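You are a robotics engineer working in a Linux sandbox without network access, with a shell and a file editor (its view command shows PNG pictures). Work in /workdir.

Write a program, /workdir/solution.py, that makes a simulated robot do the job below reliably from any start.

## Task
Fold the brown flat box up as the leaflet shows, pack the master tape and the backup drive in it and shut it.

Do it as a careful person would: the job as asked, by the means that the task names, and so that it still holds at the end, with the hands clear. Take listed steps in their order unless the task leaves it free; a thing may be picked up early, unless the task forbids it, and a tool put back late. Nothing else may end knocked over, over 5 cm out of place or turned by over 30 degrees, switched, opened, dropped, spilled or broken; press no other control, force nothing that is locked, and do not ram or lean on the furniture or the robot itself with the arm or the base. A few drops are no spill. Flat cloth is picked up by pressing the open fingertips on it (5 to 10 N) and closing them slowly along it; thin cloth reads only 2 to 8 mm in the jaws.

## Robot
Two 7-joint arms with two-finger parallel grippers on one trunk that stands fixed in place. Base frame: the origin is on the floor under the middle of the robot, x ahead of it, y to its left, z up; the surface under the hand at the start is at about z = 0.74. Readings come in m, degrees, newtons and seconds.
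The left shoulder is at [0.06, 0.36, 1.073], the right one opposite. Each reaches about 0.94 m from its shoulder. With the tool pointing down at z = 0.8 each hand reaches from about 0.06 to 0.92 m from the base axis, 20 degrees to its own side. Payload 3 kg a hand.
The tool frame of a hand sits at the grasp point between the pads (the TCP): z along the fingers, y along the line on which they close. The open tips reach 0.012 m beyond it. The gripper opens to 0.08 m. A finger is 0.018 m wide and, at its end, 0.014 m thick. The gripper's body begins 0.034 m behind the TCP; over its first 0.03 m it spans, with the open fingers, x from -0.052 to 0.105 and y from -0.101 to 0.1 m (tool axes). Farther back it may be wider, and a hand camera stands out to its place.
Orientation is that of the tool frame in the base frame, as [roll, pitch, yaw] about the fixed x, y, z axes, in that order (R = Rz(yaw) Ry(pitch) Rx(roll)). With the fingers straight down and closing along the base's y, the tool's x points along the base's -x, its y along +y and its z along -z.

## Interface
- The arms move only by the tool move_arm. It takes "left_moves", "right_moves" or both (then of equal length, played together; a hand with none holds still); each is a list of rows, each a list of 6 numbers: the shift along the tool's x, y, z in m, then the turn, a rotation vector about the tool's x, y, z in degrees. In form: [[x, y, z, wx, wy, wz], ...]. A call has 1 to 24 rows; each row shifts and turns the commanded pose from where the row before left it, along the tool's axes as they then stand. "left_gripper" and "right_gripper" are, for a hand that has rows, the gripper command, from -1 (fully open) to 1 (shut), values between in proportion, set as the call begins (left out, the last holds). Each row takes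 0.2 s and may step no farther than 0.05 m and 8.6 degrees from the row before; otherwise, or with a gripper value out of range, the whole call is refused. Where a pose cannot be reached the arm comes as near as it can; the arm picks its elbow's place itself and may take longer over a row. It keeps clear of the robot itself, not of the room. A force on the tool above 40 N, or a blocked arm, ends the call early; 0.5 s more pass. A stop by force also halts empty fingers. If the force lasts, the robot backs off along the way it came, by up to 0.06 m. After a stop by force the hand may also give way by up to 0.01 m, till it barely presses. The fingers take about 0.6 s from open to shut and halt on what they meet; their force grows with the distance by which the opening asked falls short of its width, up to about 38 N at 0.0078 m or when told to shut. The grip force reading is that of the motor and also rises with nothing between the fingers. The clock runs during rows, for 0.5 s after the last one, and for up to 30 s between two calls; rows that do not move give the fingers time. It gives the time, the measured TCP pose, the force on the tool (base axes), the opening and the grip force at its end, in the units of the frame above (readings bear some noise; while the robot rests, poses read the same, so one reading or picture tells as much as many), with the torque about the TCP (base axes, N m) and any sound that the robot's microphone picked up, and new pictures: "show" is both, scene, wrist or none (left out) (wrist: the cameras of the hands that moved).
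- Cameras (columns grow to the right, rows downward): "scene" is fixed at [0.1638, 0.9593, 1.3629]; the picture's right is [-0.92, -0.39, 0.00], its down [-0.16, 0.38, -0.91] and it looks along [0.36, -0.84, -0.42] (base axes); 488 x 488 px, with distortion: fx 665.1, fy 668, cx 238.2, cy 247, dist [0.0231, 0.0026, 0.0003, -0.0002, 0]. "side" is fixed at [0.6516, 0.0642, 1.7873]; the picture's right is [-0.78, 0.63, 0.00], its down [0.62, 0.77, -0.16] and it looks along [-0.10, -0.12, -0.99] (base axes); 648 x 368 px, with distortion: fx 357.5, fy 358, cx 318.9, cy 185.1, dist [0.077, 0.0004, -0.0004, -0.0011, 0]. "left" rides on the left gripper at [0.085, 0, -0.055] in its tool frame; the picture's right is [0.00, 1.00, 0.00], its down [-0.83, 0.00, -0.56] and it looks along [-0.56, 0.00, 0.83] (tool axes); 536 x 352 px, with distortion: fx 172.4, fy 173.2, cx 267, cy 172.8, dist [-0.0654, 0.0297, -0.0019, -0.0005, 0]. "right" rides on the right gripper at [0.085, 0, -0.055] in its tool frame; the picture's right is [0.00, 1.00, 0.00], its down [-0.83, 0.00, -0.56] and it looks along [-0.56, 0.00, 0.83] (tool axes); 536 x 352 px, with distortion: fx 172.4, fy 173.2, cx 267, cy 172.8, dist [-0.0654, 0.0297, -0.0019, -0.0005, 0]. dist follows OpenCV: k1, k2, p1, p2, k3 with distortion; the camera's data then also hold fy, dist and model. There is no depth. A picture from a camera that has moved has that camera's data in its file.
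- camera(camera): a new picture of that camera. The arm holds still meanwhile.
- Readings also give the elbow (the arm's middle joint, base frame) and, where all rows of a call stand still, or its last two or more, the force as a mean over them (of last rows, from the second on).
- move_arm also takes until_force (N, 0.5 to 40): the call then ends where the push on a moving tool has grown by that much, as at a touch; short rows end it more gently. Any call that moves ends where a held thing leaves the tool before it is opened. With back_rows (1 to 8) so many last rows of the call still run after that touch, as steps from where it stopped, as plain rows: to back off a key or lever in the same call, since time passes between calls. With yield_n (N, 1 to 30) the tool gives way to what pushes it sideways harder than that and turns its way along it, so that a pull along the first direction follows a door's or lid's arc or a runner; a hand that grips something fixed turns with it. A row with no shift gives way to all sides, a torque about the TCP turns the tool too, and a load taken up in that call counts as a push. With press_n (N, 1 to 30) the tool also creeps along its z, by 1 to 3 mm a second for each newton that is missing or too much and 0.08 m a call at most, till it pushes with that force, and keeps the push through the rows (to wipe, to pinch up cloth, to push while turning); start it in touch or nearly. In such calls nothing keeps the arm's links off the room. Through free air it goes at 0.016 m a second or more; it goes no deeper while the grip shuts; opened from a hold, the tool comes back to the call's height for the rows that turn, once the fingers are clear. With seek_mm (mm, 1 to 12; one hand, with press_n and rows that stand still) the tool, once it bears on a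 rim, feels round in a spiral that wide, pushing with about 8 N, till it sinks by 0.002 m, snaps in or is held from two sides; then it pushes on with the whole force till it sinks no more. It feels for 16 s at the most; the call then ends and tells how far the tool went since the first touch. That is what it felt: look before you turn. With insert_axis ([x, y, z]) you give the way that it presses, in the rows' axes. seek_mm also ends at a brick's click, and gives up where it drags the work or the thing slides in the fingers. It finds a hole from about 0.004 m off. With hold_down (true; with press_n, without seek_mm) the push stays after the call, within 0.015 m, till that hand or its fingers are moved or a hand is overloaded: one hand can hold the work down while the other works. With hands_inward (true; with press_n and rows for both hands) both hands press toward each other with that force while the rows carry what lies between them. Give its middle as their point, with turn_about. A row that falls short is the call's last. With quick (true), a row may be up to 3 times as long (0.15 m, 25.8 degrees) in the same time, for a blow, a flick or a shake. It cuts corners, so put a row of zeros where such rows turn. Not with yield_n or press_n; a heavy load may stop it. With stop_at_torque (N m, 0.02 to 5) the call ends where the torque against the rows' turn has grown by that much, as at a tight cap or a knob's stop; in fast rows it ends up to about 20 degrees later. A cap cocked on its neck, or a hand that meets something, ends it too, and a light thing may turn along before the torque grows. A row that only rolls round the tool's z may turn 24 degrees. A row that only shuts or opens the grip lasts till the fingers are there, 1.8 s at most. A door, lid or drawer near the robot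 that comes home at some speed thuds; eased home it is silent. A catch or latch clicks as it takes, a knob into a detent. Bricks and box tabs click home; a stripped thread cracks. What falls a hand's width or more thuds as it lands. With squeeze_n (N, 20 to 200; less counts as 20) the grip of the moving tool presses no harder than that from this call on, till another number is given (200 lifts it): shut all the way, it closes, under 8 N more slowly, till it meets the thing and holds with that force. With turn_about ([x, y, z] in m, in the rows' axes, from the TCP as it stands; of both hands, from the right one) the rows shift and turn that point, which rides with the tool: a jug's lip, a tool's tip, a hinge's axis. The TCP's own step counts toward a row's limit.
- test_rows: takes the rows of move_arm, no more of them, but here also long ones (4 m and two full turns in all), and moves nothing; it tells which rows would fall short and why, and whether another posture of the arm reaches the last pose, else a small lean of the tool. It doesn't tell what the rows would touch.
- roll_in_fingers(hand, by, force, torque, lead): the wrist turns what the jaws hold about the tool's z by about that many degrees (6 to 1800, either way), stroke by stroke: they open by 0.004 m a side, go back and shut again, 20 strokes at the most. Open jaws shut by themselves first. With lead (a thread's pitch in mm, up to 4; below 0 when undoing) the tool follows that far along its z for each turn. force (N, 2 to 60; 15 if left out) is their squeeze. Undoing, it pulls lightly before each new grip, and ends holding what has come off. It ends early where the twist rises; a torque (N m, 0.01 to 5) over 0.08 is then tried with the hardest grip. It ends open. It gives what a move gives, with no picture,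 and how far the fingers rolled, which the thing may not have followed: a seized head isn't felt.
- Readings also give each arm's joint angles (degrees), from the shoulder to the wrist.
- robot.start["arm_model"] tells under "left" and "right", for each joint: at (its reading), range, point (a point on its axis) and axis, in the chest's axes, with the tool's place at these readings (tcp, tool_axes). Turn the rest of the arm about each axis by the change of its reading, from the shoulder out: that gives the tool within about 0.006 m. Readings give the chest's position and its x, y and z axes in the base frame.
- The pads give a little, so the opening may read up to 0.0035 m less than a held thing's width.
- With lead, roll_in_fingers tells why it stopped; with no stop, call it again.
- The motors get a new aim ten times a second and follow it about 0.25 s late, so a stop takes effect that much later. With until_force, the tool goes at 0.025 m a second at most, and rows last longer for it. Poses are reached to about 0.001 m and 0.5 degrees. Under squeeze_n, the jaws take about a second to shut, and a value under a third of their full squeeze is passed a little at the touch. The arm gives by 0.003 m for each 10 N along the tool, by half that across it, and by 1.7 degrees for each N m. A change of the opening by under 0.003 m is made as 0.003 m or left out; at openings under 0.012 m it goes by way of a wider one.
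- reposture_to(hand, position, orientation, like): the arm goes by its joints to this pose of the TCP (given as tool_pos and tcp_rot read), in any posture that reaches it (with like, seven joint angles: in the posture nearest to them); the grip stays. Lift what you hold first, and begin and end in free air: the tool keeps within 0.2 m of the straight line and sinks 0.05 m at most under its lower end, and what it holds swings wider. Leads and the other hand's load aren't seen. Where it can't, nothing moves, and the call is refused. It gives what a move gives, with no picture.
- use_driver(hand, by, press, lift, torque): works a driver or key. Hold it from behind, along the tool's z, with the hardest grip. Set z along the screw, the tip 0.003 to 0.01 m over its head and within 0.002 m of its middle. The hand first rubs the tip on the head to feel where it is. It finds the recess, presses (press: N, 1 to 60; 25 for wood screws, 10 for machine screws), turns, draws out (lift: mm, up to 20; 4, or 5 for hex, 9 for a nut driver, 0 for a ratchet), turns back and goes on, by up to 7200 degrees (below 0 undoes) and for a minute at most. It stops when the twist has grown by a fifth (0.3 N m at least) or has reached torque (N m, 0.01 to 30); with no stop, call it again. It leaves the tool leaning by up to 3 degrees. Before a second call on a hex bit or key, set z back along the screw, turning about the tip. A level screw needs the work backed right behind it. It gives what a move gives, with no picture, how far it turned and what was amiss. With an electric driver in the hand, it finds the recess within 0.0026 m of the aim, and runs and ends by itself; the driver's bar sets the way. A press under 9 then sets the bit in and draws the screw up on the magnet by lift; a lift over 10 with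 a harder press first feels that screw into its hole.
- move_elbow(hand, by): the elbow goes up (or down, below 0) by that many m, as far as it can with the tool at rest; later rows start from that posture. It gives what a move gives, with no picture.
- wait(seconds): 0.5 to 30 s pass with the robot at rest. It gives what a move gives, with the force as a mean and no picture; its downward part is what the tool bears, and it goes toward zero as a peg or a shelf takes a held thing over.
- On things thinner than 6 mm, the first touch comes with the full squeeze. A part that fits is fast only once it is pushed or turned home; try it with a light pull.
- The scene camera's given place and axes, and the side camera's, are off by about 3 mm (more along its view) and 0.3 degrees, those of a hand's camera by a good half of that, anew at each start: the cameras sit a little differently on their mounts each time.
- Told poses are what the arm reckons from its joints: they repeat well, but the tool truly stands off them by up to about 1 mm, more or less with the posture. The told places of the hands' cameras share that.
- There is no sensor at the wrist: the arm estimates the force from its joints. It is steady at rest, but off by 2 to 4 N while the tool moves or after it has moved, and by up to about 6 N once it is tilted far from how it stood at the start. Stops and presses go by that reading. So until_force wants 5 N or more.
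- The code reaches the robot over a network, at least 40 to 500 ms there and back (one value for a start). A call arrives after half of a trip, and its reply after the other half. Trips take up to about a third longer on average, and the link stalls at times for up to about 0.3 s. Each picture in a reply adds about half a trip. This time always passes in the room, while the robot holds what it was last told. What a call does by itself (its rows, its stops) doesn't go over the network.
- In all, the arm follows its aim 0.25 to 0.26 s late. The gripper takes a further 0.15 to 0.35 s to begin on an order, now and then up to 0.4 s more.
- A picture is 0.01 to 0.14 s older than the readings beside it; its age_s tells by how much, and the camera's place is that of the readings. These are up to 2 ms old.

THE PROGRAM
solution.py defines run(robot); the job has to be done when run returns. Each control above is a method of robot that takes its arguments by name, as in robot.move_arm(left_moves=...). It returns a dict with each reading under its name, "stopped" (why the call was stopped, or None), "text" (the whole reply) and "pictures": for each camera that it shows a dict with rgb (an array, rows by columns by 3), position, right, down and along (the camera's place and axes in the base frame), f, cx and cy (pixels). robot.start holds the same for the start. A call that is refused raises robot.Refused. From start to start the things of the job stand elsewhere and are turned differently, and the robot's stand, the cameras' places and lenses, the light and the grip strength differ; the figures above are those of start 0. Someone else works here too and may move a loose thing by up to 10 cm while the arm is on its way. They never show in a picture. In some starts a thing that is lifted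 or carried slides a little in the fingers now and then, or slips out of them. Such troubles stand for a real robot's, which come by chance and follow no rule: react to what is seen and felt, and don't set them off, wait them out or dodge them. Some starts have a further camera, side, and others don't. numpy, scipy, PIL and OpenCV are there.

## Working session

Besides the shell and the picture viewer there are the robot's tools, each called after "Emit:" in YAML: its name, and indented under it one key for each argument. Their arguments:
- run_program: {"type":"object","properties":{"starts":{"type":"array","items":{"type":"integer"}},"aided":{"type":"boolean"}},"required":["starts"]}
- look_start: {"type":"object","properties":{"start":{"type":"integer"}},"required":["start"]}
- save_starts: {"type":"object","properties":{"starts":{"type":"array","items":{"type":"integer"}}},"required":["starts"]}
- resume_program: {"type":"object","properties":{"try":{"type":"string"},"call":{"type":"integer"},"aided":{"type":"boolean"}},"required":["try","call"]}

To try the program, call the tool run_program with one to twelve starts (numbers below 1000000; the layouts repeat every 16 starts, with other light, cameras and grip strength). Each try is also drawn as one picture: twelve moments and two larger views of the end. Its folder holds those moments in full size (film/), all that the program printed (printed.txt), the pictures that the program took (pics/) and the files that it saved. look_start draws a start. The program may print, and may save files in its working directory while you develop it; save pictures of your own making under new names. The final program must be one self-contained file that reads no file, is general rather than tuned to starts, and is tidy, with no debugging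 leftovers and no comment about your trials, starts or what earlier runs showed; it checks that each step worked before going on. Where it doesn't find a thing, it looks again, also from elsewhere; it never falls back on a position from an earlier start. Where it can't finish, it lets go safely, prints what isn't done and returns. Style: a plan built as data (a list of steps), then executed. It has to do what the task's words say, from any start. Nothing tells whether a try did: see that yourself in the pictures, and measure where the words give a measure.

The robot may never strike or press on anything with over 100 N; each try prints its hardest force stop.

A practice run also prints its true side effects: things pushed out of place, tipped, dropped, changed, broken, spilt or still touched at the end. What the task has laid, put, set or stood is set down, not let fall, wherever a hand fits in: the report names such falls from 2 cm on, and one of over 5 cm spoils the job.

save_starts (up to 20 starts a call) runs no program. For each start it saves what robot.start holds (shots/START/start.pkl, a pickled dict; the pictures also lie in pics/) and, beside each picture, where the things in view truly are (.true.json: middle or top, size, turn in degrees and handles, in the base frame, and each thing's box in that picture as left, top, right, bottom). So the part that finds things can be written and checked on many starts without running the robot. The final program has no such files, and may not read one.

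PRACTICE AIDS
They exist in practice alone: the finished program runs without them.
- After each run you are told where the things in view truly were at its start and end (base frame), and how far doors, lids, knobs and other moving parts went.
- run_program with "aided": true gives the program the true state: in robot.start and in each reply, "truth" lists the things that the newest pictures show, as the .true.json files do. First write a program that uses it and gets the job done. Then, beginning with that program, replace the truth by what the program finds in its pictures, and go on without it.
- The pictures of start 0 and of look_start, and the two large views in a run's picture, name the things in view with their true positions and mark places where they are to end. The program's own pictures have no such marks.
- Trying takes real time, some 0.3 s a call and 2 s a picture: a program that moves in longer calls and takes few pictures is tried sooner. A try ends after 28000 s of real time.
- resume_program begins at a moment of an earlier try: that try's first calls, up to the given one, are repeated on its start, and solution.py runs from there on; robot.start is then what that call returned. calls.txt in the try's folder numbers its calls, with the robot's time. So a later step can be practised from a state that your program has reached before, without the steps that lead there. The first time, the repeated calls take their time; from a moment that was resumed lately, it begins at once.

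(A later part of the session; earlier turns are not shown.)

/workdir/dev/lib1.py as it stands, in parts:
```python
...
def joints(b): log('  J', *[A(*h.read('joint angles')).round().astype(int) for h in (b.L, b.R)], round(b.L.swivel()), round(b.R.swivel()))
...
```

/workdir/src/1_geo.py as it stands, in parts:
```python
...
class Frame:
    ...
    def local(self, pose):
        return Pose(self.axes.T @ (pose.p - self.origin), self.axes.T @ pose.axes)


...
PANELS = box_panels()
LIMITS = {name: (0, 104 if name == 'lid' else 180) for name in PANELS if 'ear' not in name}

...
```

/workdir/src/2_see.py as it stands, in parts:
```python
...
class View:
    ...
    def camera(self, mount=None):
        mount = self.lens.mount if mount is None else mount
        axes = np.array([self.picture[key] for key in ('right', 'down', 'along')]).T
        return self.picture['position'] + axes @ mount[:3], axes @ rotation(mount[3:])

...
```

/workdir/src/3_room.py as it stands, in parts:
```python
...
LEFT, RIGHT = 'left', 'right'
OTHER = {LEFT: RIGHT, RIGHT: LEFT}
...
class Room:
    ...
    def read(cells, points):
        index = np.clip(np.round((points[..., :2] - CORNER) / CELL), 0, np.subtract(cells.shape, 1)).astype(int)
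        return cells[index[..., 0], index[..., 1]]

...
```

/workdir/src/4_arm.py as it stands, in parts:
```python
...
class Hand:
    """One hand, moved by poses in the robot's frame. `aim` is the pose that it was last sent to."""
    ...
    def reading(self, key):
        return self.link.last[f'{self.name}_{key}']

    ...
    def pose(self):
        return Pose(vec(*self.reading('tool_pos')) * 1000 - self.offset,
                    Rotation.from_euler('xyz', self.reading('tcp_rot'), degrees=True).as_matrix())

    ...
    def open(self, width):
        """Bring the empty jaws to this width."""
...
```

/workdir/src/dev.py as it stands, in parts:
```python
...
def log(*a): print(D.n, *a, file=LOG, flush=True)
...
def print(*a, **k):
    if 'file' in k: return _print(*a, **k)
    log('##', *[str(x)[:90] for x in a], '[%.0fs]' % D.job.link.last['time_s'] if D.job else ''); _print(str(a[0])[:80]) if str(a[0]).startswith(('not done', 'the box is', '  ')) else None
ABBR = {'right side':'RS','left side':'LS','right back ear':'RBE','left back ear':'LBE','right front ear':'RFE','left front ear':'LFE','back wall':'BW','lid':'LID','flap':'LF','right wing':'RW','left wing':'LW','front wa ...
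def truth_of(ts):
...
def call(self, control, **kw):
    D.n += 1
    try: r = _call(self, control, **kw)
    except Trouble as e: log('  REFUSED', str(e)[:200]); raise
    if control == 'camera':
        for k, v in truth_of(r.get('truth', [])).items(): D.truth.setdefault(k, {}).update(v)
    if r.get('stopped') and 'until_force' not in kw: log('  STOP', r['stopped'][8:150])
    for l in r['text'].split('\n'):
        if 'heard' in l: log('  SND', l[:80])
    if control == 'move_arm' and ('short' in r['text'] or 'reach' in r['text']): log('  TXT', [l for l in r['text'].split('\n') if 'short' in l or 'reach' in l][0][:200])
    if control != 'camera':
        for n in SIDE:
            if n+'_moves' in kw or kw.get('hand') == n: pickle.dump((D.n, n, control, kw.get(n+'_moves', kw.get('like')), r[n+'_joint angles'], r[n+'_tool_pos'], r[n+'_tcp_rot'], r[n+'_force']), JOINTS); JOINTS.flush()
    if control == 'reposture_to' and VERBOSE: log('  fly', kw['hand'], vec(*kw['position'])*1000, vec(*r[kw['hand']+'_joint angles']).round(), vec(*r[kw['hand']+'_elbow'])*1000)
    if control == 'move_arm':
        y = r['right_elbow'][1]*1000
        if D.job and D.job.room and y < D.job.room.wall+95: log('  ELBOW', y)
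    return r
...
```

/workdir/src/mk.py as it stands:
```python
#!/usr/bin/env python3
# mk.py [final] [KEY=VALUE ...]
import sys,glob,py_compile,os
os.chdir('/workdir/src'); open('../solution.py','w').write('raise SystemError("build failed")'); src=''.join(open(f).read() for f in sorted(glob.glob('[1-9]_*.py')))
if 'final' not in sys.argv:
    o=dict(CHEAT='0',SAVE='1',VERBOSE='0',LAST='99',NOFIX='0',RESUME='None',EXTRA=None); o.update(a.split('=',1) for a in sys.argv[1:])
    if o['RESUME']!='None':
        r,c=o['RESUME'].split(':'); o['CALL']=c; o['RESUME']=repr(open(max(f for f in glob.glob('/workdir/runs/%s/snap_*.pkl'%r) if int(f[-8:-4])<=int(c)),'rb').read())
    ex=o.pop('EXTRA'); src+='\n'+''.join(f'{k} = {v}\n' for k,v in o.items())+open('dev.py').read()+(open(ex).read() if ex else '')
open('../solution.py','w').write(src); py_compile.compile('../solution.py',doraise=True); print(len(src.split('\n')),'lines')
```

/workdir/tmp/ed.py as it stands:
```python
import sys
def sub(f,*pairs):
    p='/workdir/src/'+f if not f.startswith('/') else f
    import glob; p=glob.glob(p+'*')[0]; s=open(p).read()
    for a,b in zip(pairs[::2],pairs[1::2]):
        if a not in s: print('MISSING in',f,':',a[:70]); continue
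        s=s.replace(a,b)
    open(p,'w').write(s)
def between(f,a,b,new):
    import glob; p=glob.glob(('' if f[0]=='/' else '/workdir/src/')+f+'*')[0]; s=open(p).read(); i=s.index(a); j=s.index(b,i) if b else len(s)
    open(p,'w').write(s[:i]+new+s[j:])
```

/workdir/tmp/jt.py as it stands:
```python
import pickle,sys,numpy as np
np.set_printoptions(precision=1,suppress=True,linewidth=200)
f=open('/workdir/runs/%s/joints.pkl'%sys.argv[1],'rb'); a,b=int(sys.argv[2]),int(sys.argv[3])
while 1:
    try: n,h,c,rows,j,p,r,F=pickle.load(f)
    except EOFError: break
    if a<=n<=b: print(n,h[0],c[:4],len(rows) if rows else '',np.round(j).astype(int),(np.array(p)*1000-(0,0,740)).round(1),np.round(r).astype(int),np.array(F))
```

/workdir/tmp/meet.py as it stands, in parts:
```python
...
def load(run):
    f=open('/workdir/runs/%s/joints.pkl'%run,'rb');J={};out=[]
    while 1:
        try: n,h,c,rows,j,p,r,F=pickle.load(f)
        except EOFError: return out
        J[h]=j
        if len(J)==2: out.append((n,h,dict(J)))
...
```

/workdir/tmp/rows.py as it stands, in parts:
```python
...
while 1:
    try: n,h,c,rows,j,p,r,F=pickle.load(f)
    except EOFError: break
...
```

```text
truly, at the start (base frame, m): brown flat box middle [0.485, -0.162, 0.741], turned -105.0 degrees; master tape middle [0.49, 0.045, 0.748], turned 116.0 degrees; brown flat box inside top [0.487, -0.163, 0.743], turned -105.0 degrees; backup drive middle [0.63, 0.005, 0.749], turned -174.0 degrees; brown flat box right side middle [0.457, -0.267, 0.741], turned to 0.0 degrees (shut 90.0, open 0.0); brown flat box right back ear middle [0.551, -0.292, 0.741], turned to 0.0 degrees (shut 90.0, open 0.0); yellow key cap middle [0.578, 0.126, 0.747], turned -78.0 degrees; white strip knob middle [0.578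, 0.178, 0.749], turned -65.0 degrees; brown flat box right front ear middle [0.36, -0.24, 0.741], turned to -0.0 degrees (shut 90.0, open 0.0); green strip knob middle [0.578, 0.23, 0.749], turned -45.0 degrees; brown strip knob middle [0.518, 0.126, 0.749], turned -80.0 degrees; orange fader cap middle [0.518, 0.178, 0.748], turned -105.0 degrees; red key cap middle [0.518, 0.23, 0.747], turned -78.0 degrees; brown flat box right lid wing middle [0.647, -0.308, 0.741], turned to 0.0 degrees (shut 90.0, open 0.0); brown flat box back wall middle [0.58, -0.188, 0.741], turned to -0.0 degrees (shut 90.0, open 0.0); purple strip knob middle [0.458, 0.178, 0.749], turned -110.0 degrees
truly, at the end (base frame, m): brown flat box middle [0.525, -0.085, 0.741], turned -49.0 degrees; master tape middle [0.496, -0.054, 0.751], turned -140.0 degrees; brown flat box inside top [0.527, -0.083, 0.743], turned -49.0 degrees; backup drive middle [0.551, -0.119, 0.752], turned 44.0 degrees; channel strip plinth middle [0.513, 0.49, 0.782], turned -90.0 degrees; brown strip knob middle [0.458, 0.23, 0.749], turned -125.0 degrees; channel strip hood middle [0.633, 0.49, 0.765], turned -90.0 degrees; red key cap middle [0.518, 0.23, 0.747], turned -78.0 degrees; purple strip knob middle [0.458, 0.178, 0.749], turned -110.0 degrees; brown flat box right front ear middle [0.508, -0.178, 0.763], turned to 89.5 degrees (shut 90.0, open 0.0); brown flat box wall top middle [0.469, -0.132, 0.785], turned to 80.3 degrees (shut 90.0, open 0.0); green strip knob middle [0.578, 0.23, 0.749], turned -45.0 degrees; leaflet middle [0.677, -0.616, 0.873], turned -104.0 degrees; orange fader cap middle [0.518, 0.178, 0.748], turned -105.0 degrees; brown flat box front wall middle [0.467, -0.135,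 0.763], turned to 89.4 degrees (shut 90.0, open 0.0); brown flat box lid flap middle [0.476, -0.127, 0.77], turned to 87.4 degrees (shut 90.0, open 0.0)
truly, parts that move: brown flat box right side turns from 90 (shut) to 0 (open) degrees: 0 at the start, -0.1 to 161.7 on the way, 89.6 at the end; brown flat box right back ear turns from 90 (shut) to 0 (open) degrees: 0 at the start, -78.8 to 159.2 on the way, 89.3 at the end; brown flat box right front ear turns from 90 (shut) to 0 (open) degrees: -0 at the start, -78.8 to 159.7 on the way, 89.5 at the end; brown flat box right lid wing turns from 90 (shut) to 0 (open) degrees: 0 at the start, -0.1 to 172 on the way, 94.7 at the end; brown flat box back wall turns from 90 (shut) to 0 (open) degrees: -0 at the start, -0.4 to 90.6 on the way, 87 at the end; brown flat box front wall turns from 90 (shut) to 0 (open) degrees: -0 at the start, -0.3 to 90.7 on the way, 89.4 at the end; brown flat box wall top turns from 90 (shut) to 0 (open) degrees: -0 at the start, -0 to 82.6 on the way, 80.3 at the end; brown flat box lid turns from 90 (shut) to 0 (open) degrees: 0 at the start, -0.2 to 91.9 on the way, 91.9 at the end
  the right hand stopped in row 6 (right hand): the force on the tool passed its
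the box is done

start 190: the program ran to its end; ended at 1079 s after 555 calls; force stops 0; side effects: none; picture: runs/121_start190/film.png
truly, at the start (base frame, m): brown flat box middle [0.599, -0.245, 0.741], turned -76.0 degrees; master tape middle [0.457, -0.038, 0.748], turned 150.0 degrees; brown flat box inside top [0.601, -0.245, 0.743], turned -76.0 degrees; backup drive middle [0.657, 0.011, 0.749], turned 121.0 degrees; brown strip knob middle [0.568, 0.126, 0.749], turned -80.0 degrees; purple strip knob middle [0.508, 0.178, 0.749], turned -110.0 degrees; yellow key cap middle [0.628, 0.126, 0.747], turned -78.0 degrees; orange fader cap middle [0.568, 0.178, 0.748], turned -105.0 degrees; white strip knob middle [0.628, 0.178, 0.749], turned -65.0 degrees; brown flat box right front ear middle [0.529, -0.375, 0.741], turned to -0.0 degrees (shut 90.0, open 0.0); brown strip knob middle [0.508, 0.23, 0.749], turned -125.0 degrees; brown flat box left side middle [0.573, -0.14, 0.741], turned to 0.0 degrees (shut 90.0, open 0.0); red key cap middle [0.568, 0.23, 0.747], turned -78.0 degrees; brown flat box inner wall middle [0.456, -0.282, 0.741], turned to 0.0 degrees (shut 90.0, open 0.0); brown flat box wall top middle [0.48, -0.276, 0.741], turned to -0.0 degrees (shut 90.0, open 0.0); brown flat box front wall middle [0.504, -0.269, 0.741], turned to -0.0 degrees (shut 90.0, open 0.0)
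truly, at the end (base frame, m): brown flat box middle [0.544, -0.122, 0.741], turned -45.0 degrees; master tape middle [0.514, -0.091, 0.751], turned -136.0 degrees; brown flat box inside top [0.545, -0.121, 0.743], turned -45.0 degrees; backup drive middle [0.566, -0.145, 0.752], turned -136.0 degrees; channel strip plinth middle [0.563, 0.49, 0.782], turned -90.0 degrees; brown flat box wall top middle [0.492, -0.173, 0.785], turned to 81.1 degrees (shut 90.0, open 0.0); brown strip knob middle [0.508, 0.23, 0.749], turned -125.0 degrees; brown flat box right front ear middle [0.534, -0.216, 0.763], turned to 89.5 degrees (shut 90.0, open 0.0); brown flat box front wall middle [0.49, -0.176, 0.763], turned to 89.4 degrees (shut 90.0, open 0.0); brown flat box inner wall middle [0.495, -0.171, 0.764], turned to 97.9 degrees (shut 90.0, open 0.0); brown flat box lid flap middle [0.498, -0.168, 0.768], turned to 88.0 degrees (shut 90.0, open 0.0); red key cap middle [0.568, 0.23, 0.747], turned -78.0 degrees; purple strip knob middle [0.508, 0.178, 0.749], turned -110.0 degrees; brown flat box left front ear middle [0.45, -0.131, 0.763], turned to 89.5 degrees (shut 90.0, open 0.0); channel strip hood middle [0.683, 0.49, 0.765], turned -90.0 degrees
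truly, parts that move: brown flat box right front ear turns from 90 (shut) to 0 (open) degrees: -0 at the start, -78.9 to 159.9 on the way, 89.5 at the end; brown flat box left side turns from 90 (shut) to 0 (open) degrees: 0 at the start, 0 to 161.9 on the way, 89 at the end; brown flat box inner wall turns from 90 (shut) to 0 (open) degrees: 0 at the start, 0 to 154.5 on the way, 97.9 at the end; brown flat box wall top turns from 90 (shut) to 0 (open) degrees: -0 at the start, -0 to 83.2 on the way, 81.1 at the end; brown flat box front wall turns from 90 (shut) to 0 (open) degrees: -0 at the start, -0.3 to 90.7 on the way, 89.4 at the end; brown flat box right side turns from 90 (shut) to 0 (open) degrees: 0 at the start, -0.1 to 161.4 on the way, 89.5 at the end; brown flat box left front ear turns from 90 (shut) to 0 (open) degrees: -0 at the start, -78.9 to 161.3 on the way, 89.5 at the end; brown flat box right back ear turns from 90 (shut) to 0 (open) degrees: 0 at the start, -78.9 to 158.8 on the way, 89.4 at the end
the box is done

start 191: the program ran to its end; ended at 1323 s after 566 calls; force stops 1, the hardest at 40 N; side effects: none; picture: runs/121_start191/film.png
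truly, at the start (base frame, m): brown flat box middle [0.522, -0.026, 0.741], turned -107.0 degrees; master tape middle [0.433, 0.242, 0.748], turned -119.0 degrees; brown flat box inside top [0.524, -0.027, 0.743], turned -107.0 degrees; backup drive middle [0.608, 0.198, 0.749], turned 93.0 degrees; white strip knob middle [0.578, 0.328, 0.749], turned -65.0 degrees; orange fader cap middle [0.518, 0.328, 0.748], turned -105.0 degrees; brown strip knob middle [0.518, 0.276, 0.749], turned -80.0 degrees; green strip knob middle [0.578, 0.38, 0.749], turned -45.0 degrees; yellow key cap middle [0.578, 0.276, 0.747], turned -78.0 degrees; red key cap middle [0.518, 0.38, 0.747], turned -78.0 degrees; purple strip knob middle [0.458, 0.328, 0.749], turned -110.0 degrees; brown strip knob middle [0.458, 0.38, 0.749], turned -125.0 degrees; brown flat box right side middle [0.49, -0.13, 0.741], turned to 0.0 degrees (shut 90.0, open 0.0); brown flat box right back ear middle [0.584, -0.158, 0.741], turned to 0.0 degrees (shut 90.0, open 0.0); brown flat box right front ear middle [0.395, -0.1, 0.741], turned to -0.0 degrees (shut 90.0, open 0.0); brown flat box right lid wing middle [0.679, -0.178, 0.741], turned to 0.0 degrees (shut 90.0, open 0.0)
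truly, at the end (base frame, m): brown flat box middle [0.496, -0.013, 0.741], turned -59.0 degrees; master tape middle [0.475, 0.025, 0.751], turned 31.0 degrees; brown flat box inside top [0.497, -0.012, 0.743], turned -59.0 degrees; backup drive middle [0.512, -0.04, 0.752], turned -150.0 degrees; brown strip knob middle [0.458, 0.38, 0.749], turned -125.0 degrees; purple strip knob middle [0.458, 0.328, 0.749], turned -110.0 degrees; red key cap middle [0.518, 0.38, 0.747], turned -78.0 degrees; orange fader cap middle [0.518, 0.328, 0.748], turned -105.0 degrees; brown strip knob middle [0.518, 0.276, 0.749], turned -80.0 degrees; green strip knob middle [0.578, 0.38, 0.749], turned -45.0 degrees; white strip knob middle [0.578, 0.328, 0.749], turned -65.0 degrees; leaflet middle [0.699, -0.468, 0.873], turned -98.0 degrees; channel strip plinth middle [0.513, 0.64, 0.782], turned -90.0 degrees; yellow key cap middle [0.578, 0.276, 0.747], turned -78.0 degrees
truly, parts that move: brown flat box right side turns from 90 (shut) to 0 (open) degrees: 0 at the start, -0.1 to 161.6 on the way, 90.1 at the end; brown flat box right back ear turns from 90 (shut) to 0 (open) degrees: 0 at the start, -78.8 to 162.1 on the way, 89.5 at the end; brown flat box right front ear turns from 90 (shut) to 0 (open) degrees: -0 at the start, -78.9 to 161.1 on the way, 89.5 at the end; brown flat box right lid wing turns from 90 (shut) to 0 (open) degrees: 0 at the start, -0.1 to 172 on the way, 96.3 at the end; brown flat box back wall turns from 90 (shut) to 0 (open) degrees: -0 at the start, -0.4 to 90.6 on the way, 89.8 at the end; brown flat box left front ear turns from 90 (shut) to 0 (open) degrees: -0 at the start, -78.9 to 161.2 on the way, 89.5 at the end; brown flat box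 front wall turns from 90 (shut) to 0 (open) degrees: -0 at the start, -0.3 to 90.7 on the way, 89.4 at the end; brown flat box lid turns from 90 (shut) to 0 (open) degrees: 0 at the start, -0.1 to 92.8 on the way, 92.8 at the end
  the right hand stopped in row 6 (right hand): the force on the tool passed its
the box is done
```

```bash
cd /workdir; ./S | head -90; for d in runs/121_*; do echo -n "$d "; tail -2 $d/log.txt | head -1; done
```

```text
== runs/121_start176
  27 ## move the backup drive out of the way | 37 STOP in row 18 (left hand): the held thing left the tool; the commanded pose is now the measured one
  27 ## move the backup drive out of the way | 38 ## the backup drive slipped out [70s]
  389 ## fold up the left wing | NOT OK 416 see box 1 [437 -21 -75] q0.87 err [-1 -0.3 -0.2] LW 138/95 
== runs/121_start177
  28 ## move the backup drive out of the way | 35 ## a finger came down on something beside the backup drive [75s]
  322 ## lock the inner wall in its slots | 340 STOP in row 3 (left hand) 40 N 
== runs/121_start178
  29 ## move the backup drive out of the way | 39 STOP in row 12 (left hand): the held thing left the tool; the commanded pose is now the measured one
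  29 ## move the backup drive out of the way | 40 ## the backup drive slipped out [80s]
  382 ## fold up the left wing | NOT OK 412 see box 1 [498 -22 -60] q0.90 err [0.5 -0.4 0.1] LW 139/96 
  412 ## fold up the left wing | NOT OK 436 see box 1 [497 -22 -60] q0.91 err [0.4 0.1 0.1] LW 139/100 
== runs/121_start179
== runs/121_start180
  27 ## move the backup drive out of the way | 34 ## a finger came down on something beside the backup drive [68s]
  47 ## move the backup drive out of the way | 57 STOP in row 9 (left hand): the held thing left the tool; the commanded pose is now the measured one
  47 ## move the backup drive out of the way | 58 ## the backup drive slipped out [115s]
  114 ## fold up the left side | 133 STOP in row 3 (right hand) 40 N 
  263 ## turn in the left front ear | NOT OK 286 see box 1 [524 -45 -75] q0.91 err [-0.8 -0.6 -0 ] LFE 52/52 
  560 ## pack the master tape | 572 STOP in row 15 (left hand): the held thing left the tool; the commanded pose is now the measured one
  560 ## pack the master tape | 573 ## the master tape slipped out [1211s]
== runs/121_start182
  208 ## crease the inner wall | 239 STOP in row 24 (right hand) 50 N 
  256 ## raise the front wall | 282 STOP in row 4 (right hand) 40 N 
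  299 ## lock the inner wall in its slots | 317 STOP in row 3 (right hand) 45 N 
  542 ## pack the backup drive | 556 STOP in row 8 (left hand): the held thing left the tool; the commanded pose is now the measured one
  542 ## pack the backup drive | 557 ## the backup drive slipped out [1123s]
== runs/121_start184
  384 ## fold up the left wing | NOT OK 413 see box 1 [461 -121 -65] q0.90 err [0.9 -0.4 -0.7] LW 142/95 
== runs/121_start185
  62 REFUSED reposture_to was refused: it found no way there; nothing moved
  339 ## lock the inner wall in its slots | 358 STOP in row 3 (left hand) 40 N 
  542 ## pack the master tape | 551 ## a finger came down on something beside the master tape [1077s]
== runs/121_start188
== runs/121_start189
  104 ## fold up the right side | 117 STOP in row 6 (right hand) 40 N 
== runs/121_start190
== runs/121_start191
  101 ## fold up the right side | 114 STOP in row 6 (right hand) 40 N 
runs/121_start176 588 ## the box is done [1138s]
runs/121_start177 638 ## the box is done [1401s]
runs/121_start178 598 ## the box is done [1242s]
runs/121_start179 577 ## the box is done [1119s]
runs/121_start180 669 ## the box is done [1420s]
runs/121_start182 614 ## the box is done [1238s]
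runs/121_start184 585 ## the box is done [1130s]
runs/121_start185 656 ## the box is done [1284s]
runs/121_start188 545 ## the box is done [1162s]
runs/121_start189 569 ## the box is done [1123s]
runs/121_start190 555 ## the box is done [1080s]
runs/121_start191 566 ## the box is done [1323s]
```

```bash
cd /workdir; echo 177; python tmp/jt.py 121_start177 328 341 | cut -c1-12,40-; echo 185;  python tmp/jt.py 121_start185 350 359| cut -c1-12,40-; echo 189; python tmp/jt.py 121_start189 108 118| cut -c1-12,40-;  echo 191; python tmp/jt.py 121_start191 110 115| cut -c1-12,40-; echo 180; python tmp/jt.py 121_start180 122 134| cut -c1-12,40-; echo 182; python tmp/jt.py 121_start182 226 240| cut -c1-12,40-; S=182 ./L 205 | head -32; cd tmp; python replay.py ../runs/121_start178/look_0412_box.pkl ../runs/121_start184/look_0413_box.pkl
```

```text
177
328 l move 411] [614.   49.1  23.3] [-180    0  105] [-1.5  0.7  1.5]
329 l move 611] [613.4  48.9  14.8] [-180    0  105] [-2.  -0.5  2.2]
330 l move 311] [613.8  48.7  14.6] [-180    0  105] [-5.7  2.6 15.2]
331 l move 211] [613.9  48.7  14.5] [-180    0  105] [-7.8  4.2 22. ]
332 l move 111] [614.   48.6  14.5] [-180    0  105] [-7.9  3.4 25.7]
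333 r move 8  46   31] [431.9 -89.1  43.7] [-144    0  -75] [0.5 1.1 1.5]
334 r move 1   49   34] [475.2 -78.   65.3] [-135    0  -75] [-2.6 -1.7  0.3]
335 r move 2  49   35] [472.9 -78.4  63.5] [-135    0  -75] [-1.5 -0.7 -0.7]
336 r move 1  48   33] [471.4 -78.8  62.1] [-137    0  -75] [-1.6 -0.3 -0.4]
337 r move 2  44   28] [470.4 -79.   59. ] [-142    0  -75] [-1.6 -0.9  1.5]
338 r move 5  36    2] [474.5 -78.2  51.8] [-160    0  -75] [-1.4 -1.2  2.5]
339 r move 418] [476.6 -77.3  43.8] [-174    0  -75] [ 2.5 -1.2  3.9]
340 r move 320] [476.6 -77.3  41. ] [-176    0  -75] [ 0.4 -0.6  0.3]
341 l move 511] [614.7  47.6  18.8] [-180    0  105] [-1.3 -1.   0.6]
185
350 l move 121] [618.4   1.8  14.6] [180   0  94] [-4.9  6.6 25.9]
351 r move 8  50   43] [413.7 -96.6  43.4] [-144    0  -86] [ 0.2  0.8 -1.2]
352 r move 1   53   45] [458.7 -92.7  65.1] [-135    0  -86] [-1.1  0.4 -5.3]
353 r move 2  54   46] [456.3 -93.4  63.4] [-135    0  -86] [-1.5 -0.8 -4. ]
354 r move 1  52   44] [454.  -93.2  61.5] [-137    0  -86] [-1.9  0.2 -5.4]
355 r move 2  47   39] [453.9 -93.3  59.3] [-142    0  -86] [-3.  -0.4 -1. ]
356 r move 5  38   14] [457.7 -92.9  52.4] [-160    0  -86] [-1.6  0.8  2.8]
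357 r move 4-6] [459.5 -93.   43.7] [-174    0  -86] [2.7 0.9 3. ]
358 r move 3-9] [460.4 -93.4  40.9] [-176    0  -86] [-0.1  0.6 -2. ]
359 l move 521] [619.2   1.   18.6] [180   0  94] [ 1.2  0.1 -0.4]
189
109 r move 2  17  -58] [ 422.9 -300.2  127.6] [ 180   15 -105] [ 0.6 -0.8 -0.5]
110 l move 233] [ 518.7 -119.8  130.7] [-180   12   75] [-1.   0.5 -0.4]
111 l move 431] [ 517.5 -119.5   25. ] [-180   12   75] [-0.6 -0.3  0.9]
112 l move 631] [ 518.  -119.2   16.8] [180  12  75] [-1.6  0.7  0.9]
113 l move 331] [ 518.1 -119.3   16.5] [180  12  75] [-2.5  2.5 12.6]
114 l move 331] [ 518.1 -119.3   16.3] [180  12  75] [-4.7  5.  21.4]
115 l move 131] [ 518.2 -119.4   16.3] [180  12  75] [-5.5  6.2 25.4]
116 r move 819] [ 422.  -297.2   13.8] [-180    0 -105] [ 2.  -0.9  0. ]
117 r move 618] [ 426.1 -288.1   12.7] [-180    0 -105] [ 1.8 -2.1 -1.7]
118 l move 532] [ 519.8 -118.7   20.3] [180  12  75] [-0.9 -0.6 -0.9]
191
110 l move 343] [557.7  17.1  16.6] [-180   12   73] [-2.9  2.1 14.7]
111 l move 243] [557.8  17.   16.4] [-180   12   73] [-4.8  3.5 21.6]
112 l move 143] [557.9  16.9  16.4] [-180   12   73] [-6.   4.5 26.4]
113 r move 8 1] [ 455.5 -157.    13.5] [-180    0 -107] [ 1.  -0.1  0.4]
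114 r move 6 1] [ 457.1 -149.5   14.8] [ 180    0 -107] [-2.4  1.   1.7]
115 l move 543] [558.9  16.9  21. ] [-180   12   72] [ 0.7 -0.9  0.3]
180
122 r move 433] [ 423.7 -179.7   25.2] [-180   12  -87] [-0.6  0.4 -0.2]
123 r move 631] [ 423.5 -179.7   16.9] [180  12 -87] [ 0.2 -0.5  0.6]
124 r move 331] [ 423.5 -179.7   16.5] [180  12 -87] [-1.6 -1.6 19.8]
125 r move 231] [ 423.5 -179.7   16.4] [180  12 -87] [-2.8 -4.4 26.9]
126 l move 712] [366.1  13.9  12.9] [-180    0   93] [-0.3 -0.4  0.5]
127 l move 612] [366.5   6.4  12.3] [-180    0   93] [-4.2 17.1 11.7]
128 l move 310] [367.2  -8.   44.6] [-180    0   93] [-3.6 16.8 12.5]
129 l move 3 8] [365.3  15.   60. ] [-180    0   93] [ 0.5 -0.7 -0.1]
130 l move 614] [365.7  15.1  15.2] [-180    8   93] [-0.5 -0.6  0. ]
131 l move 2 12] [371.7 -79.7  37.5] [180   0  93] [-1.  10.3 17.4]
132 l move 1 12] [372.1 -84.4  28.2] [180   0  93] [ 0.9  0.8 24.8]
133 l move 1 12] [370.8 -79.6  33.7] [180   2  93] [0.4 1.3 3.9]
134 l move 512] [371.1 -78.7  36.3] [180   2  93] [0.5 0.5 1.7]
182
226 l move 228] [651.9 -11.1 130.5] [180  12  95] [-1.6  1.4 -0.2]
227 l move 427] [652.  -10.   25.4] [180  12  95] [-1.   1.6 -1. ]
228 l move 627] [652.5  -9.4  16.9] [180  12  95] [-1.5  0.3 -0.4]
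229 l move 328] [652.8  -9.6  16.6] [180  12  95] [-4.9  2.4 11. ]
230 l move 328] [653.   -9.8  16.5] [180  12  95] [-6.5  5.8 21.4]
231 l move 128] [653.1  -9.9  16.4] [180  12  95] [-6.7  6.2 23. ]
232 l move 128] [653.1 -10.   16.4] [180  12  95] [-7.3  6.8 25.2]
233 r move 797] [353.5 -36.7  14.4] [ 180    0 -175] [ 1.5  0.  -0.7]
234 r move 695] [363.4 -35.   12.5] [ 180    0 -175] [-8.  -2.5  6.5]
235 r move 495] [365.3 -34.8  12.6] [ 180    0 -175] [-14.   -2.7   6.8]
236 r move 572] [401.3 -31.5  56. ] [-180  -20 -175] [-8.6 -4.  17.6]
237 r move 494] [352.6 -36.7  61.1] [ 180    0 -175] [ 0.5  1.1 -0.1]
238 r move 606] [352.5 -36.4  15.6] [-180    8 -175] [-0.5 -1.2  0.2]
239 r move 2 83] [443.1 -28.5  34.4] [-180    0 -175] [-1.9 -3.1  0.2]
240 l move 528] [659.   -9.9  19.7] [180  12  94] [-2.2 -0.2 -1.5]
== runs/121_start182
208 see box 1 [504 -25 -89] q0.85 err [-0.9 0 -0.7] LBE 79/82 
208 ## crease the inner wall [452s]
208 place [504.1 -25 -88.7] [49 -15 -18 12] -> 0:532,-20,-85 3:508,4,-60 min 6.0
210 see box 1 [501 -24 -88] q0.68 err [-3.8 1.4 -0.3] 
220 see box 1 [537 -22 -85] q0.87 err [0.6 -0.9 -0.2] 
224 see box 1 [537 -21 -85] q0.86 err [0.8 -0.2 -0.1] 
239 STOP in row 24 (right hand): the force on the tool passed its limit at 50 N (the readings are from after the stop); the commanded pose is now the m
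239 ## the right hand stopped in row 24 (right hand): the force on the tool passed its limit at [516s]
252 see box 2 [569 -20 -85] q0.88 err [1.3 0.3 0.9] FW 0/10 WT 0/64 IW 99/15 
256 see box 1 [568 -18 -85] q0.87 err [-0.1 2.3 0.5] FW 0/10 WT 0/64 IW 80/15 
256 ## raise the front wall [553s]
262 see box 1 [525 -21 -87] q0.34 err [-43.1 -1.2 -0.6] FW 0/10 WT 9/64 IW 80/15 
263 see box 1 [569 -20 -86] q0.83 err [1.1 -0 0.2] FW 6/10 WT 3/64 IW 73/15 
282 STOP in row 4 (right hand): the force on the tool passed its limit at 40 N (the readings are from after the stop); the commanded pose is now the me
282 ## the right hand stopped in row 4 (right hand): the force on the tool passed its limit at [600s]
295 see box 2 [573 -19 -85] q0.89 err [0.9 1.1 0.6] FW 22/21 WT 11/64 IW 72/15 
299 see box 1 [570 -19 -85] q0.88 err [-1.9 1.4 0.5] FW 34/21 WT 11/64 IW 91/15 
299 ## lock the inner wall in its slots [638s]
303 see box 1 [570 -20 -85] q0.82 err [-2 0.1 0.9] FW 34/21 WT 11/64 IW 91/15 
317 STOP in row 3 (right hand): the force on the tool passed its limit at 45 N (the readings are from after the stop); the commanded pose is now the me
317 ## the right hand stopped in row 3 (right hand): the force on the tool passed its limit at [669s]
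331 see box 2 [613 -13 -82] q0.89 err [-0.4 0.5 0.5] FW 36/21 WT 19/64 IW 87/15 
336 see box 1 [613 -12 -83] q0.91 err [-0.1 1.9 0.5] FW 47/41 WT 1/64 IW 80/15 
336 -> NOT OK
336 ## lock the inner wall in its slots [710s]
340 see box 1 [612 -13 -82] q0.86 err [-0.7 1 0.5] WT 1/64 IW 80/15 
372 SND heard: click, click
386 see box 1 [616 -18 -86] q0.87 err [-1.4 1.7 0.3] FW 80/89 WT 42/92 IW 96/87 
386 ## fold up the flap [790s]
386 place [615.6 -18.3 -85.7] [1 -120 99 -190] -> 0:508,4,-60 min 6.0
390 see box 1 [618 -20 -86] q0.86 err [1 -0.4 0.4] IW 95/87 
ns/121_start178/look_0412_box.pkl q0.90 [ 0.5 -0.4  0.1] left wing 139/96 was q0.90
ns/121_start184/look_0413_box.pkl q0.90 [ 0.9 -0.4 -0.7] left wing 142/95 was q0.90
```

View /workdir/tmp/a.png

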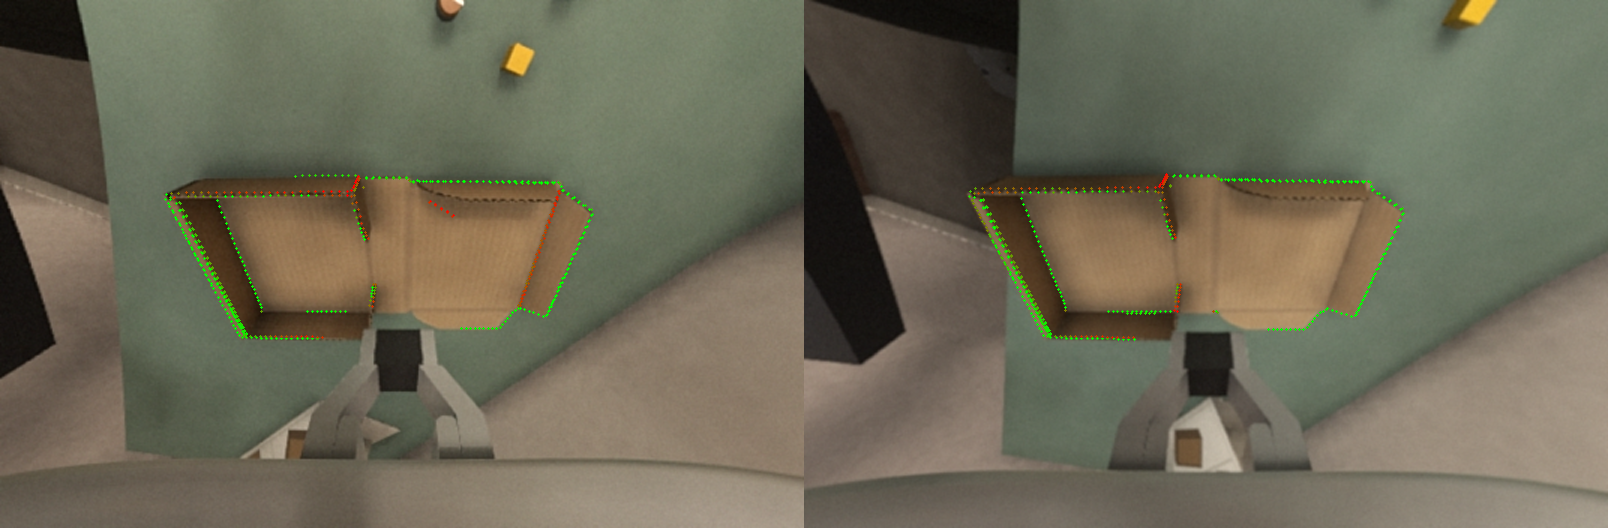

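```bash
cd /workdir; cat > tmp/lifts.py <<'E'
import pickle,sys,re,glob,numpy as np,collections
np.set_printoptions(precision=1,suppress=True,linewidth=220)
P=collections.defaultdict(list); IW=[]
for d in sorted(sum([glob.glob('/workdir/runs/%s_start*'%r) for r in sys.argv[1:]],[])):
    L=open(d+'/log.txt').read().split('\n'); H=[(int(l.split()[0]),l.split('## ')[1].split(' [')[0]) for l in L if re.match(r'\d+ ## [a-z]',l)]
    stops={int(l.split()[0]) for l in L if 'STOP' in l}
    f=open(d+'/joints.pkl','rb'); J=[]
    while 1:
        try: J.append(pickle.load(f))
        except EOFError: break
    seen=set()
    for (a,t),(b,_) in zip(H,H[1:]):
        if not re.match('fold up|crease',t) or t in seen: continue
        seen.add(t)
        h='right' if 'right' in t or 'inner' in t else 'left'
        X=[x for x in J if a<x[0]<=b and x[1]==h and x[2]=='move_arm']
        k=[i for i,x in enumerate(X) if len(x[3])==6 and x[5][2]<0.757 and abs(x[3][-1][2]-0.001)<2e-4]
        if not k: continue
        x=X[k[0]]; F=np.array(x[7]); P[t].append((99 if x[0] in stops else np.hypot(*F[:2]),F[2]))
        if 'inner' in t:
            Y=[(len(x[3]),int(np.hypot(*x[7][:2])),int(x[7][2])) for x in X[k[0]:] if len(x[3]) in (4,5,6,24) and np.linalg.norm(x[7])>4]
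            r=[l for l in L if a<int((l.split() or '0')[0] if l[:1].isdigit() else 0)<=b and ' IW ' in l]
            IW.append((d[-3:],Y,' '.join(re.findall(r'(?:FW|WT|IW) \d+/\d+',r[-1])) if r else ''))
for t,v in P.items():
    v=np.array(v); print(t,len(v),'lat',np.sort(v[:,0]).round().astype(int),'z',np.percentile(v[:,1],[0,50,100]))
for x in IW: print(*x)
E
python tmp/lifts.py 114 116 121
```

```text
fold up the left side 36 lat [11 12 12 13 13 13 13 13 13 14 14 15 15 15 15 16 16 16 16 16 16 16 17 17 17 18 18 18 18 19 19 19 20 20 20 99] z [ 0.1  8.8 11.9]
fold up the right side 36 lat [10 11 13 13 14 14 14 15 15 15 15 15 15 16 16 16 16 16 16 16 16 17 17 17 17 17 17 17 17 18 19 19 19 19 99 99] z [-1.7  8.3 11.6]
crease the inner wall 36 lat [ 7  8  8  8  9  9  9 10 10 10 10 11 11 11 11 11 11 11 11 11 12 12 12 12 12 12 13 13 13 14 14 14 15 15 15 99] z [ 2.4  7.2 10.8]
fold up the flap 36 lat [ 8  8  9  9 10 10 10 10 10 10 11 11 11 11 11 12 12 12 12 12 12 12 12 12 13 13 13 13 13 14 14 14 14 15 15 15] z [0.  3.  6.6]
fold up the left wing 36 lat [11 11 12 13 13 13 13 13 14 14 15 15 15 15 16 16 16 16 16 16 16 16 16 16 17 17 17 17 17 17 17 17 18 18 18 19] z [ 5.9  8.9 11.7]
fold up the right wing 36 lat [10 10 10 11 11 12 12 12 12 12 12 12 13 13 13 13 13 13 13 13 13 14 14 14 14 14 14 14 14 14 15 15 15 16 16 17] z [ 2.6  5.5 10.9]
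129 [(6, 14, 10), (5, 6, 15), (24, 0, 4)] IW 66/68
131 [(6, 11, 7), (4, 14, 8), (5, 9, 21), (24, 3, 4)] IW 80/81
132 [(6, 12, 6), (4, 14, 5), (5, 11, 15), (24, 2, 3)] IW 66/66
136 [(6, 8, 7), (4, 16, 8), (5, 9, 18), (24, 2, 5)] FW 0/9 IW 82/80
137 [(6, 11, 8), (4, 14, 9), (5, 10, 19), (24, 2, 6)] IW 82/82
140 [(6, 11, 6), (4, 15, 8), (5, 9, 17), (24, 4, 0)] IW 81/81
141 [(6, 9, 7), (4, 15, 8), (5, 10, 17), (24, 4, 3)] IW 80/80
142 [(6, 10, 6), (4, 15, 7), (5, 11, 16), (24, 3, 3)] IW 82/80
143 [(6, 13, 9), (4, 13, 8), (5, 11, 20)] IW 81/82
147 [(6, 12, 7), (4, 13, 5), (5, 8, 16), (24, 3, 4)] IW 67/68
148 [(6, 15, 8), (5, 10, 17), (24, 4, 3)] IW 80/80
153 [(6, 11, 9), (4, 14, 8), (5, 8, 17)] FW 0/8 IW 83/72
160 [(6, 10, 6), (4, 13, 7), (5, 7, 16)] IW 65/66
161 [] 
162 [(6, 10, 8), (4, 16, 9), (5, 9, 18)] IW 81/80
163 [(6, 6, 7), (4, 14, 8), (5, 7, 18), (24, 3, 5)] IW 80/80
164 [(6, 12, 6), (4, 16, 6), (5, 9, 18)] FW 0/20 IW 84/31
165 [(6, 14, 9), (5, 10, 14)] IW 80/79
166 [(6, 14, 6), (4, 17, 8), (5, 13, 14), (24, 3, 3)] IW 67/67
167 [(6, 11, 8), (4, 16, 9), (5, 10, 15), (24, 3, 6)] IW 81/80
169 [(6, 9, 10), (4, 15, 11), (5, 9, 19), (24, 2, 4)] IW 82/82
170 [(6, 12, 10), (4, 16, 10), (5, 11, 20), (24, 3, 6)] IW 64/65
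171 [(6, 12, 10), (4, 17, 11), (5, 6, 6), (24, 3, 4)] IW 81/79
172 [(6, 8, 9)] IW 0/0
176 [(6, 10, 6), (4, 14, 5), (5, 9, 15), (24, 3, 3)] IW 79/79
177 [(6, 10, 6), (4, 14, 8), (5, 8, 17), (24, 2, 3)] IW 81/81
178 [(6, 8, 6), (4, 13, 7), (5, 8, 22), (24, 2, 3)] IW 80/81
179 [(6, 9, 2), (4, 12, 3), (5, 8, 16), (24, 3, 3)] WT 8/1 IW 62/66
180 [(6, 13, 8), (4, 15, 8), (5, 9, 19), (24, 3, 4)] IW 81/80
182 [(6, 8, 6), (4, 14, 6), (5, 9, 17)] FW 0/10 WT 0/64 IW 80/15
184 [(6, 9, 7), (4, 14, 7), (5, 11, 15), (24, 2, 3)] IW 80/80
185 [(6, 7, 4), (4, 14, 5), (5, 8, 18)] FW 0/8 IW 83/80
188 [(6, 13, 5), (4, 16, 6), (5, 9, 19), (24, 4, 2)] IW 65/68
189 [(6, 11, 2), (4, 14, 5), (5, 9, 16)] IW 66/67
190 [(6, 15, 10), (5, 13, 19), (24, 6, 4)] IW 79/79
191 [(6, 10, 8), (4, 14, 7), (5, 10, 19), (24, 1, 4)] IW 82/81
```

```bash
cd /workdir/tmp; cat > e.py <<'E'
from ed import *
sub('1_', "LIMITS = {name: (0, 104 if name == 'lid' else 180) for name in PANELS if 'ear' not in name}", "LIMITS = {name: (0, 104) for name in PANELS if 'ear' not in name}  # the angles at which a crease can rest")
sub('dev', "r[n+'_force']), JOINTS)", "r[n+'_force'], r[OTHER[n]+'_force']), JOINTS)")
sub('/workdir/tmp/jt', "n,h,c,rows,j,p,r,F=pickle.load(f)", "n,h,c,rows,j,p,r,F,*G=pickle.load(f)", "np.array(F))", "np.array(F),*map(np.array,G))")
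E
python e.py; cd ../src; cat > z.py <<'E'

_send = Hand.send
def send(self, rows, jaws=None, **o):
    try: return _send(self, rows, jaws, **o)
    finally:
        job = D.job; f = job.box.frame; r = job.link.robot.camera(camera='scene') if self.name == RIGHT and self.pose.p[2] < 70 else None
        T = truth_of(r.get('truth', [])).get('box', {}) if r else {}
        if r: cv2.imwrite('pk_%d.png' % D.n, np.asarray(r['pictures']['scene']['rgb'])[..., ::-1])
        log('  s', self.name[0], len(rows), 'w%.0f' % job.hands[RIGHT].opening, *[x for h in job.hands.values() for x in (h.name[0], f.local(h.pose).p, (f.axes.T@h.reading('force')).round())], *['%s=%.0f' % (ABBR[k], T[k]) for k in ('front wall', 'wall top', 'inner wall') if k in T], T.get('tilt', ''))
Hand.send = send
E
ls ../runs/121_start177/snap_03*; ./mk.py RESUME=121_start177:322 EXTRA=z.py NOFIX=1 LAST=15; cd ../tmp; python replay.py ../runs/121_start178/look_0412_box.pkl ../runs/121_start184/look_0413_box.pkl ../runs/121_start176/look_0416_box.pkl
```

```text
../runs/121_start177/snap_0322.pkl
../runs/121_start177/snap_0358.pkl
../runs/121_start177/snap_0373.pkl
1881 lines
ns/121_start178/look_0412_box.pkl q0.88 [ 0.6 -0.6 -0. ] left wing 97/96 was q0.90
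ns/121_start184/look_0413_box.pkl q0.87 [ 0.8 -0.3 -0.9] left wing 97/95 was q0.90
ns/121_start176/look_0416_box.pkl q0.87 [-1.  -0.3 -0.3] left wing 95/95 was q0.87
```

Emit:
resume_program:
  try: "121_start177"
  call: 322
  aided: true

```text
start 177: the program ran to its end; ended at 812 s after 64 calls; force stops 1, the hardest at 40 N; side effects: none; picture: runs/122_start177/film.png
truly, at the start (base frame, m): brown flat box middle [0.517, -0.051, 0.741], turned -124.0 degrees; master tape middle [0.708, 0.113, 0.748], turned 129.0 degrees; brown flat box inside top [0.519, -0.052, 0.743], turned -124.0 degrees; backup drive middle [0.48, 0.165, 0.749], turned -7.0 degrees; brown flat box right back ear middle [0.537, -0.195, 0.741], turned to 0.0 degrees (shut 90.0, open 0.0); brown flat box right lid wing middle [0.622, -0.242, 0.741], turned to 0.0 degrees (shut 90.0, open 0.0); brown flat box right side middle [0.456, -0.141, 0.741], turned to 0.0 degrees (shut 90.0, open 0.0); brown flat box back wall middle [0.598, -0.107, 0.741], turned to -0.0 degrees (shut 90.0, open 0.0); green strip knob middle [0.528, 0.33, 0.749], turned -45.0 degrees; brown flat box lid middle [0.675, -0.159, 0.741], turned to 0.0 degrees (shut 90.0, open 0.0); white strip knob middle [0.528, 0.278, 0.749], turned -65.0 degrees; red key cap middle [0.468, 0.33, 0.747], turned -78.0 degrees; orange fader cap middle [0.468, 0.278, 0.748], turned -105.0 degrees; yellow key cap middle [0.528, 0.226, 0.747], turned -78.0 degrees; brown flat box right front ear middle [0.373, -0.084, 0.741], turned to -0.0 degrees (shut 90.0, open 0.0); brown strip knob middle [0.468, 0.226, 0.749], turned -80.0 degrees
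truly, at the end (base frame, m): brown flat box middle [0.529, -0.018, 0.742], turned -75.0 degrees; master tape middle [0.34, 0.65, 0.748], turned -179.0 degrees; brown flat box inside top [0.531, -0.018, 0.743], turned -75.0 degrees; backup drive middle [0.339, 0.52, 0.749], turned 0.0 degrees; brown flat box wall top middle [0.458, -0.037, 0.785], turned to 83.2 degrees (shut 90.0, open 0.0); brown flat box front wall middle [0.455, -0.037, 0.763], turned to 89.3 degrees (shut 90.0, open 0.0); brown flat box inner wall middle [0.461, -0.036, 0.764], turned to 95.8 degrees (shut 90.0, open 0.0); brown flat box right front ear middle [0.473, -0.094, 0.764], turned to 89.5 degrees (shut 90.0, open 0.0); brown flat box left front ear middle [0.443, 0.021, 0.764], turned to 89.5 degrees (shut 90.0, open 0.0); brown flat box right side middle [0.551, -0.102, 0.763], turned to 88.9 degrees (shut 90.0, open 0.0); brown flat box left side middle [0.507, 0.066, 0.763], turned to 88.9 degrees (shut 90.0, open 0.0); brown flat box right back ear middle [0.618, -0.059, 0.763], turned to 82.9 degrees (shut 90.0, open 0.0); brown flat box left back ear middle [0.587, 0.062, 0.763], turned to 82.9 degrees (shut 90.0, open 0.0); brown flat box back wall middle [0.624, 0.007, 0.742], turned to -0.1 degrees (shut 90.0, open 0.0); brown strip knob middle [0.468, 0.226, 0.749], turned -80.0 degrees; brown strip knob middle [0.408, 0.33, 0.749], turned -125.0 degrees
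truly, parts that move: brown flat box right back ear turns from 90 (shut) to 0 (open) degrees: 0 at the start, -78.9 to 161.4 on the way, 82.9 at the end; brown flat box right lid wing turns from 90 (shut) to 0 (open) degrees: 0 at the start, 0 to 0.1 on the way, 0.1 at the end; brown flat box right side turns from 90 (shut) to 0 (open) degrees: 0 at the start, 0 to 161.5 on the way, 88.9 at the end; brown flat box back wall turns from 90 (shut) to 0 (open) degrees: -0 at the start, -0.6 to 0.2 on the way, -0.1 at the end; brown flat box lid turns from 90 (shut) to 0 (open) degrees: 0 at the start, -0.1 to 0 on the way, 0 at the end; brown flat box right front ear turns from 90 (shut) to 0 (open) degrees: -0 at the start, -78.9 to 161.4 on the way, 89.5 at the end; brown flat box lid flap turns from 90 (shut) to 0 (open) degrees: 0 at the start, 0 to 0 on the way, 0 at the end; brown flat box front wall turns from 90 (shut) to 0 (open) degrees: -0 at the start, -0.3 to 90.7 on the way, 89.3 at the end
the box is done
```

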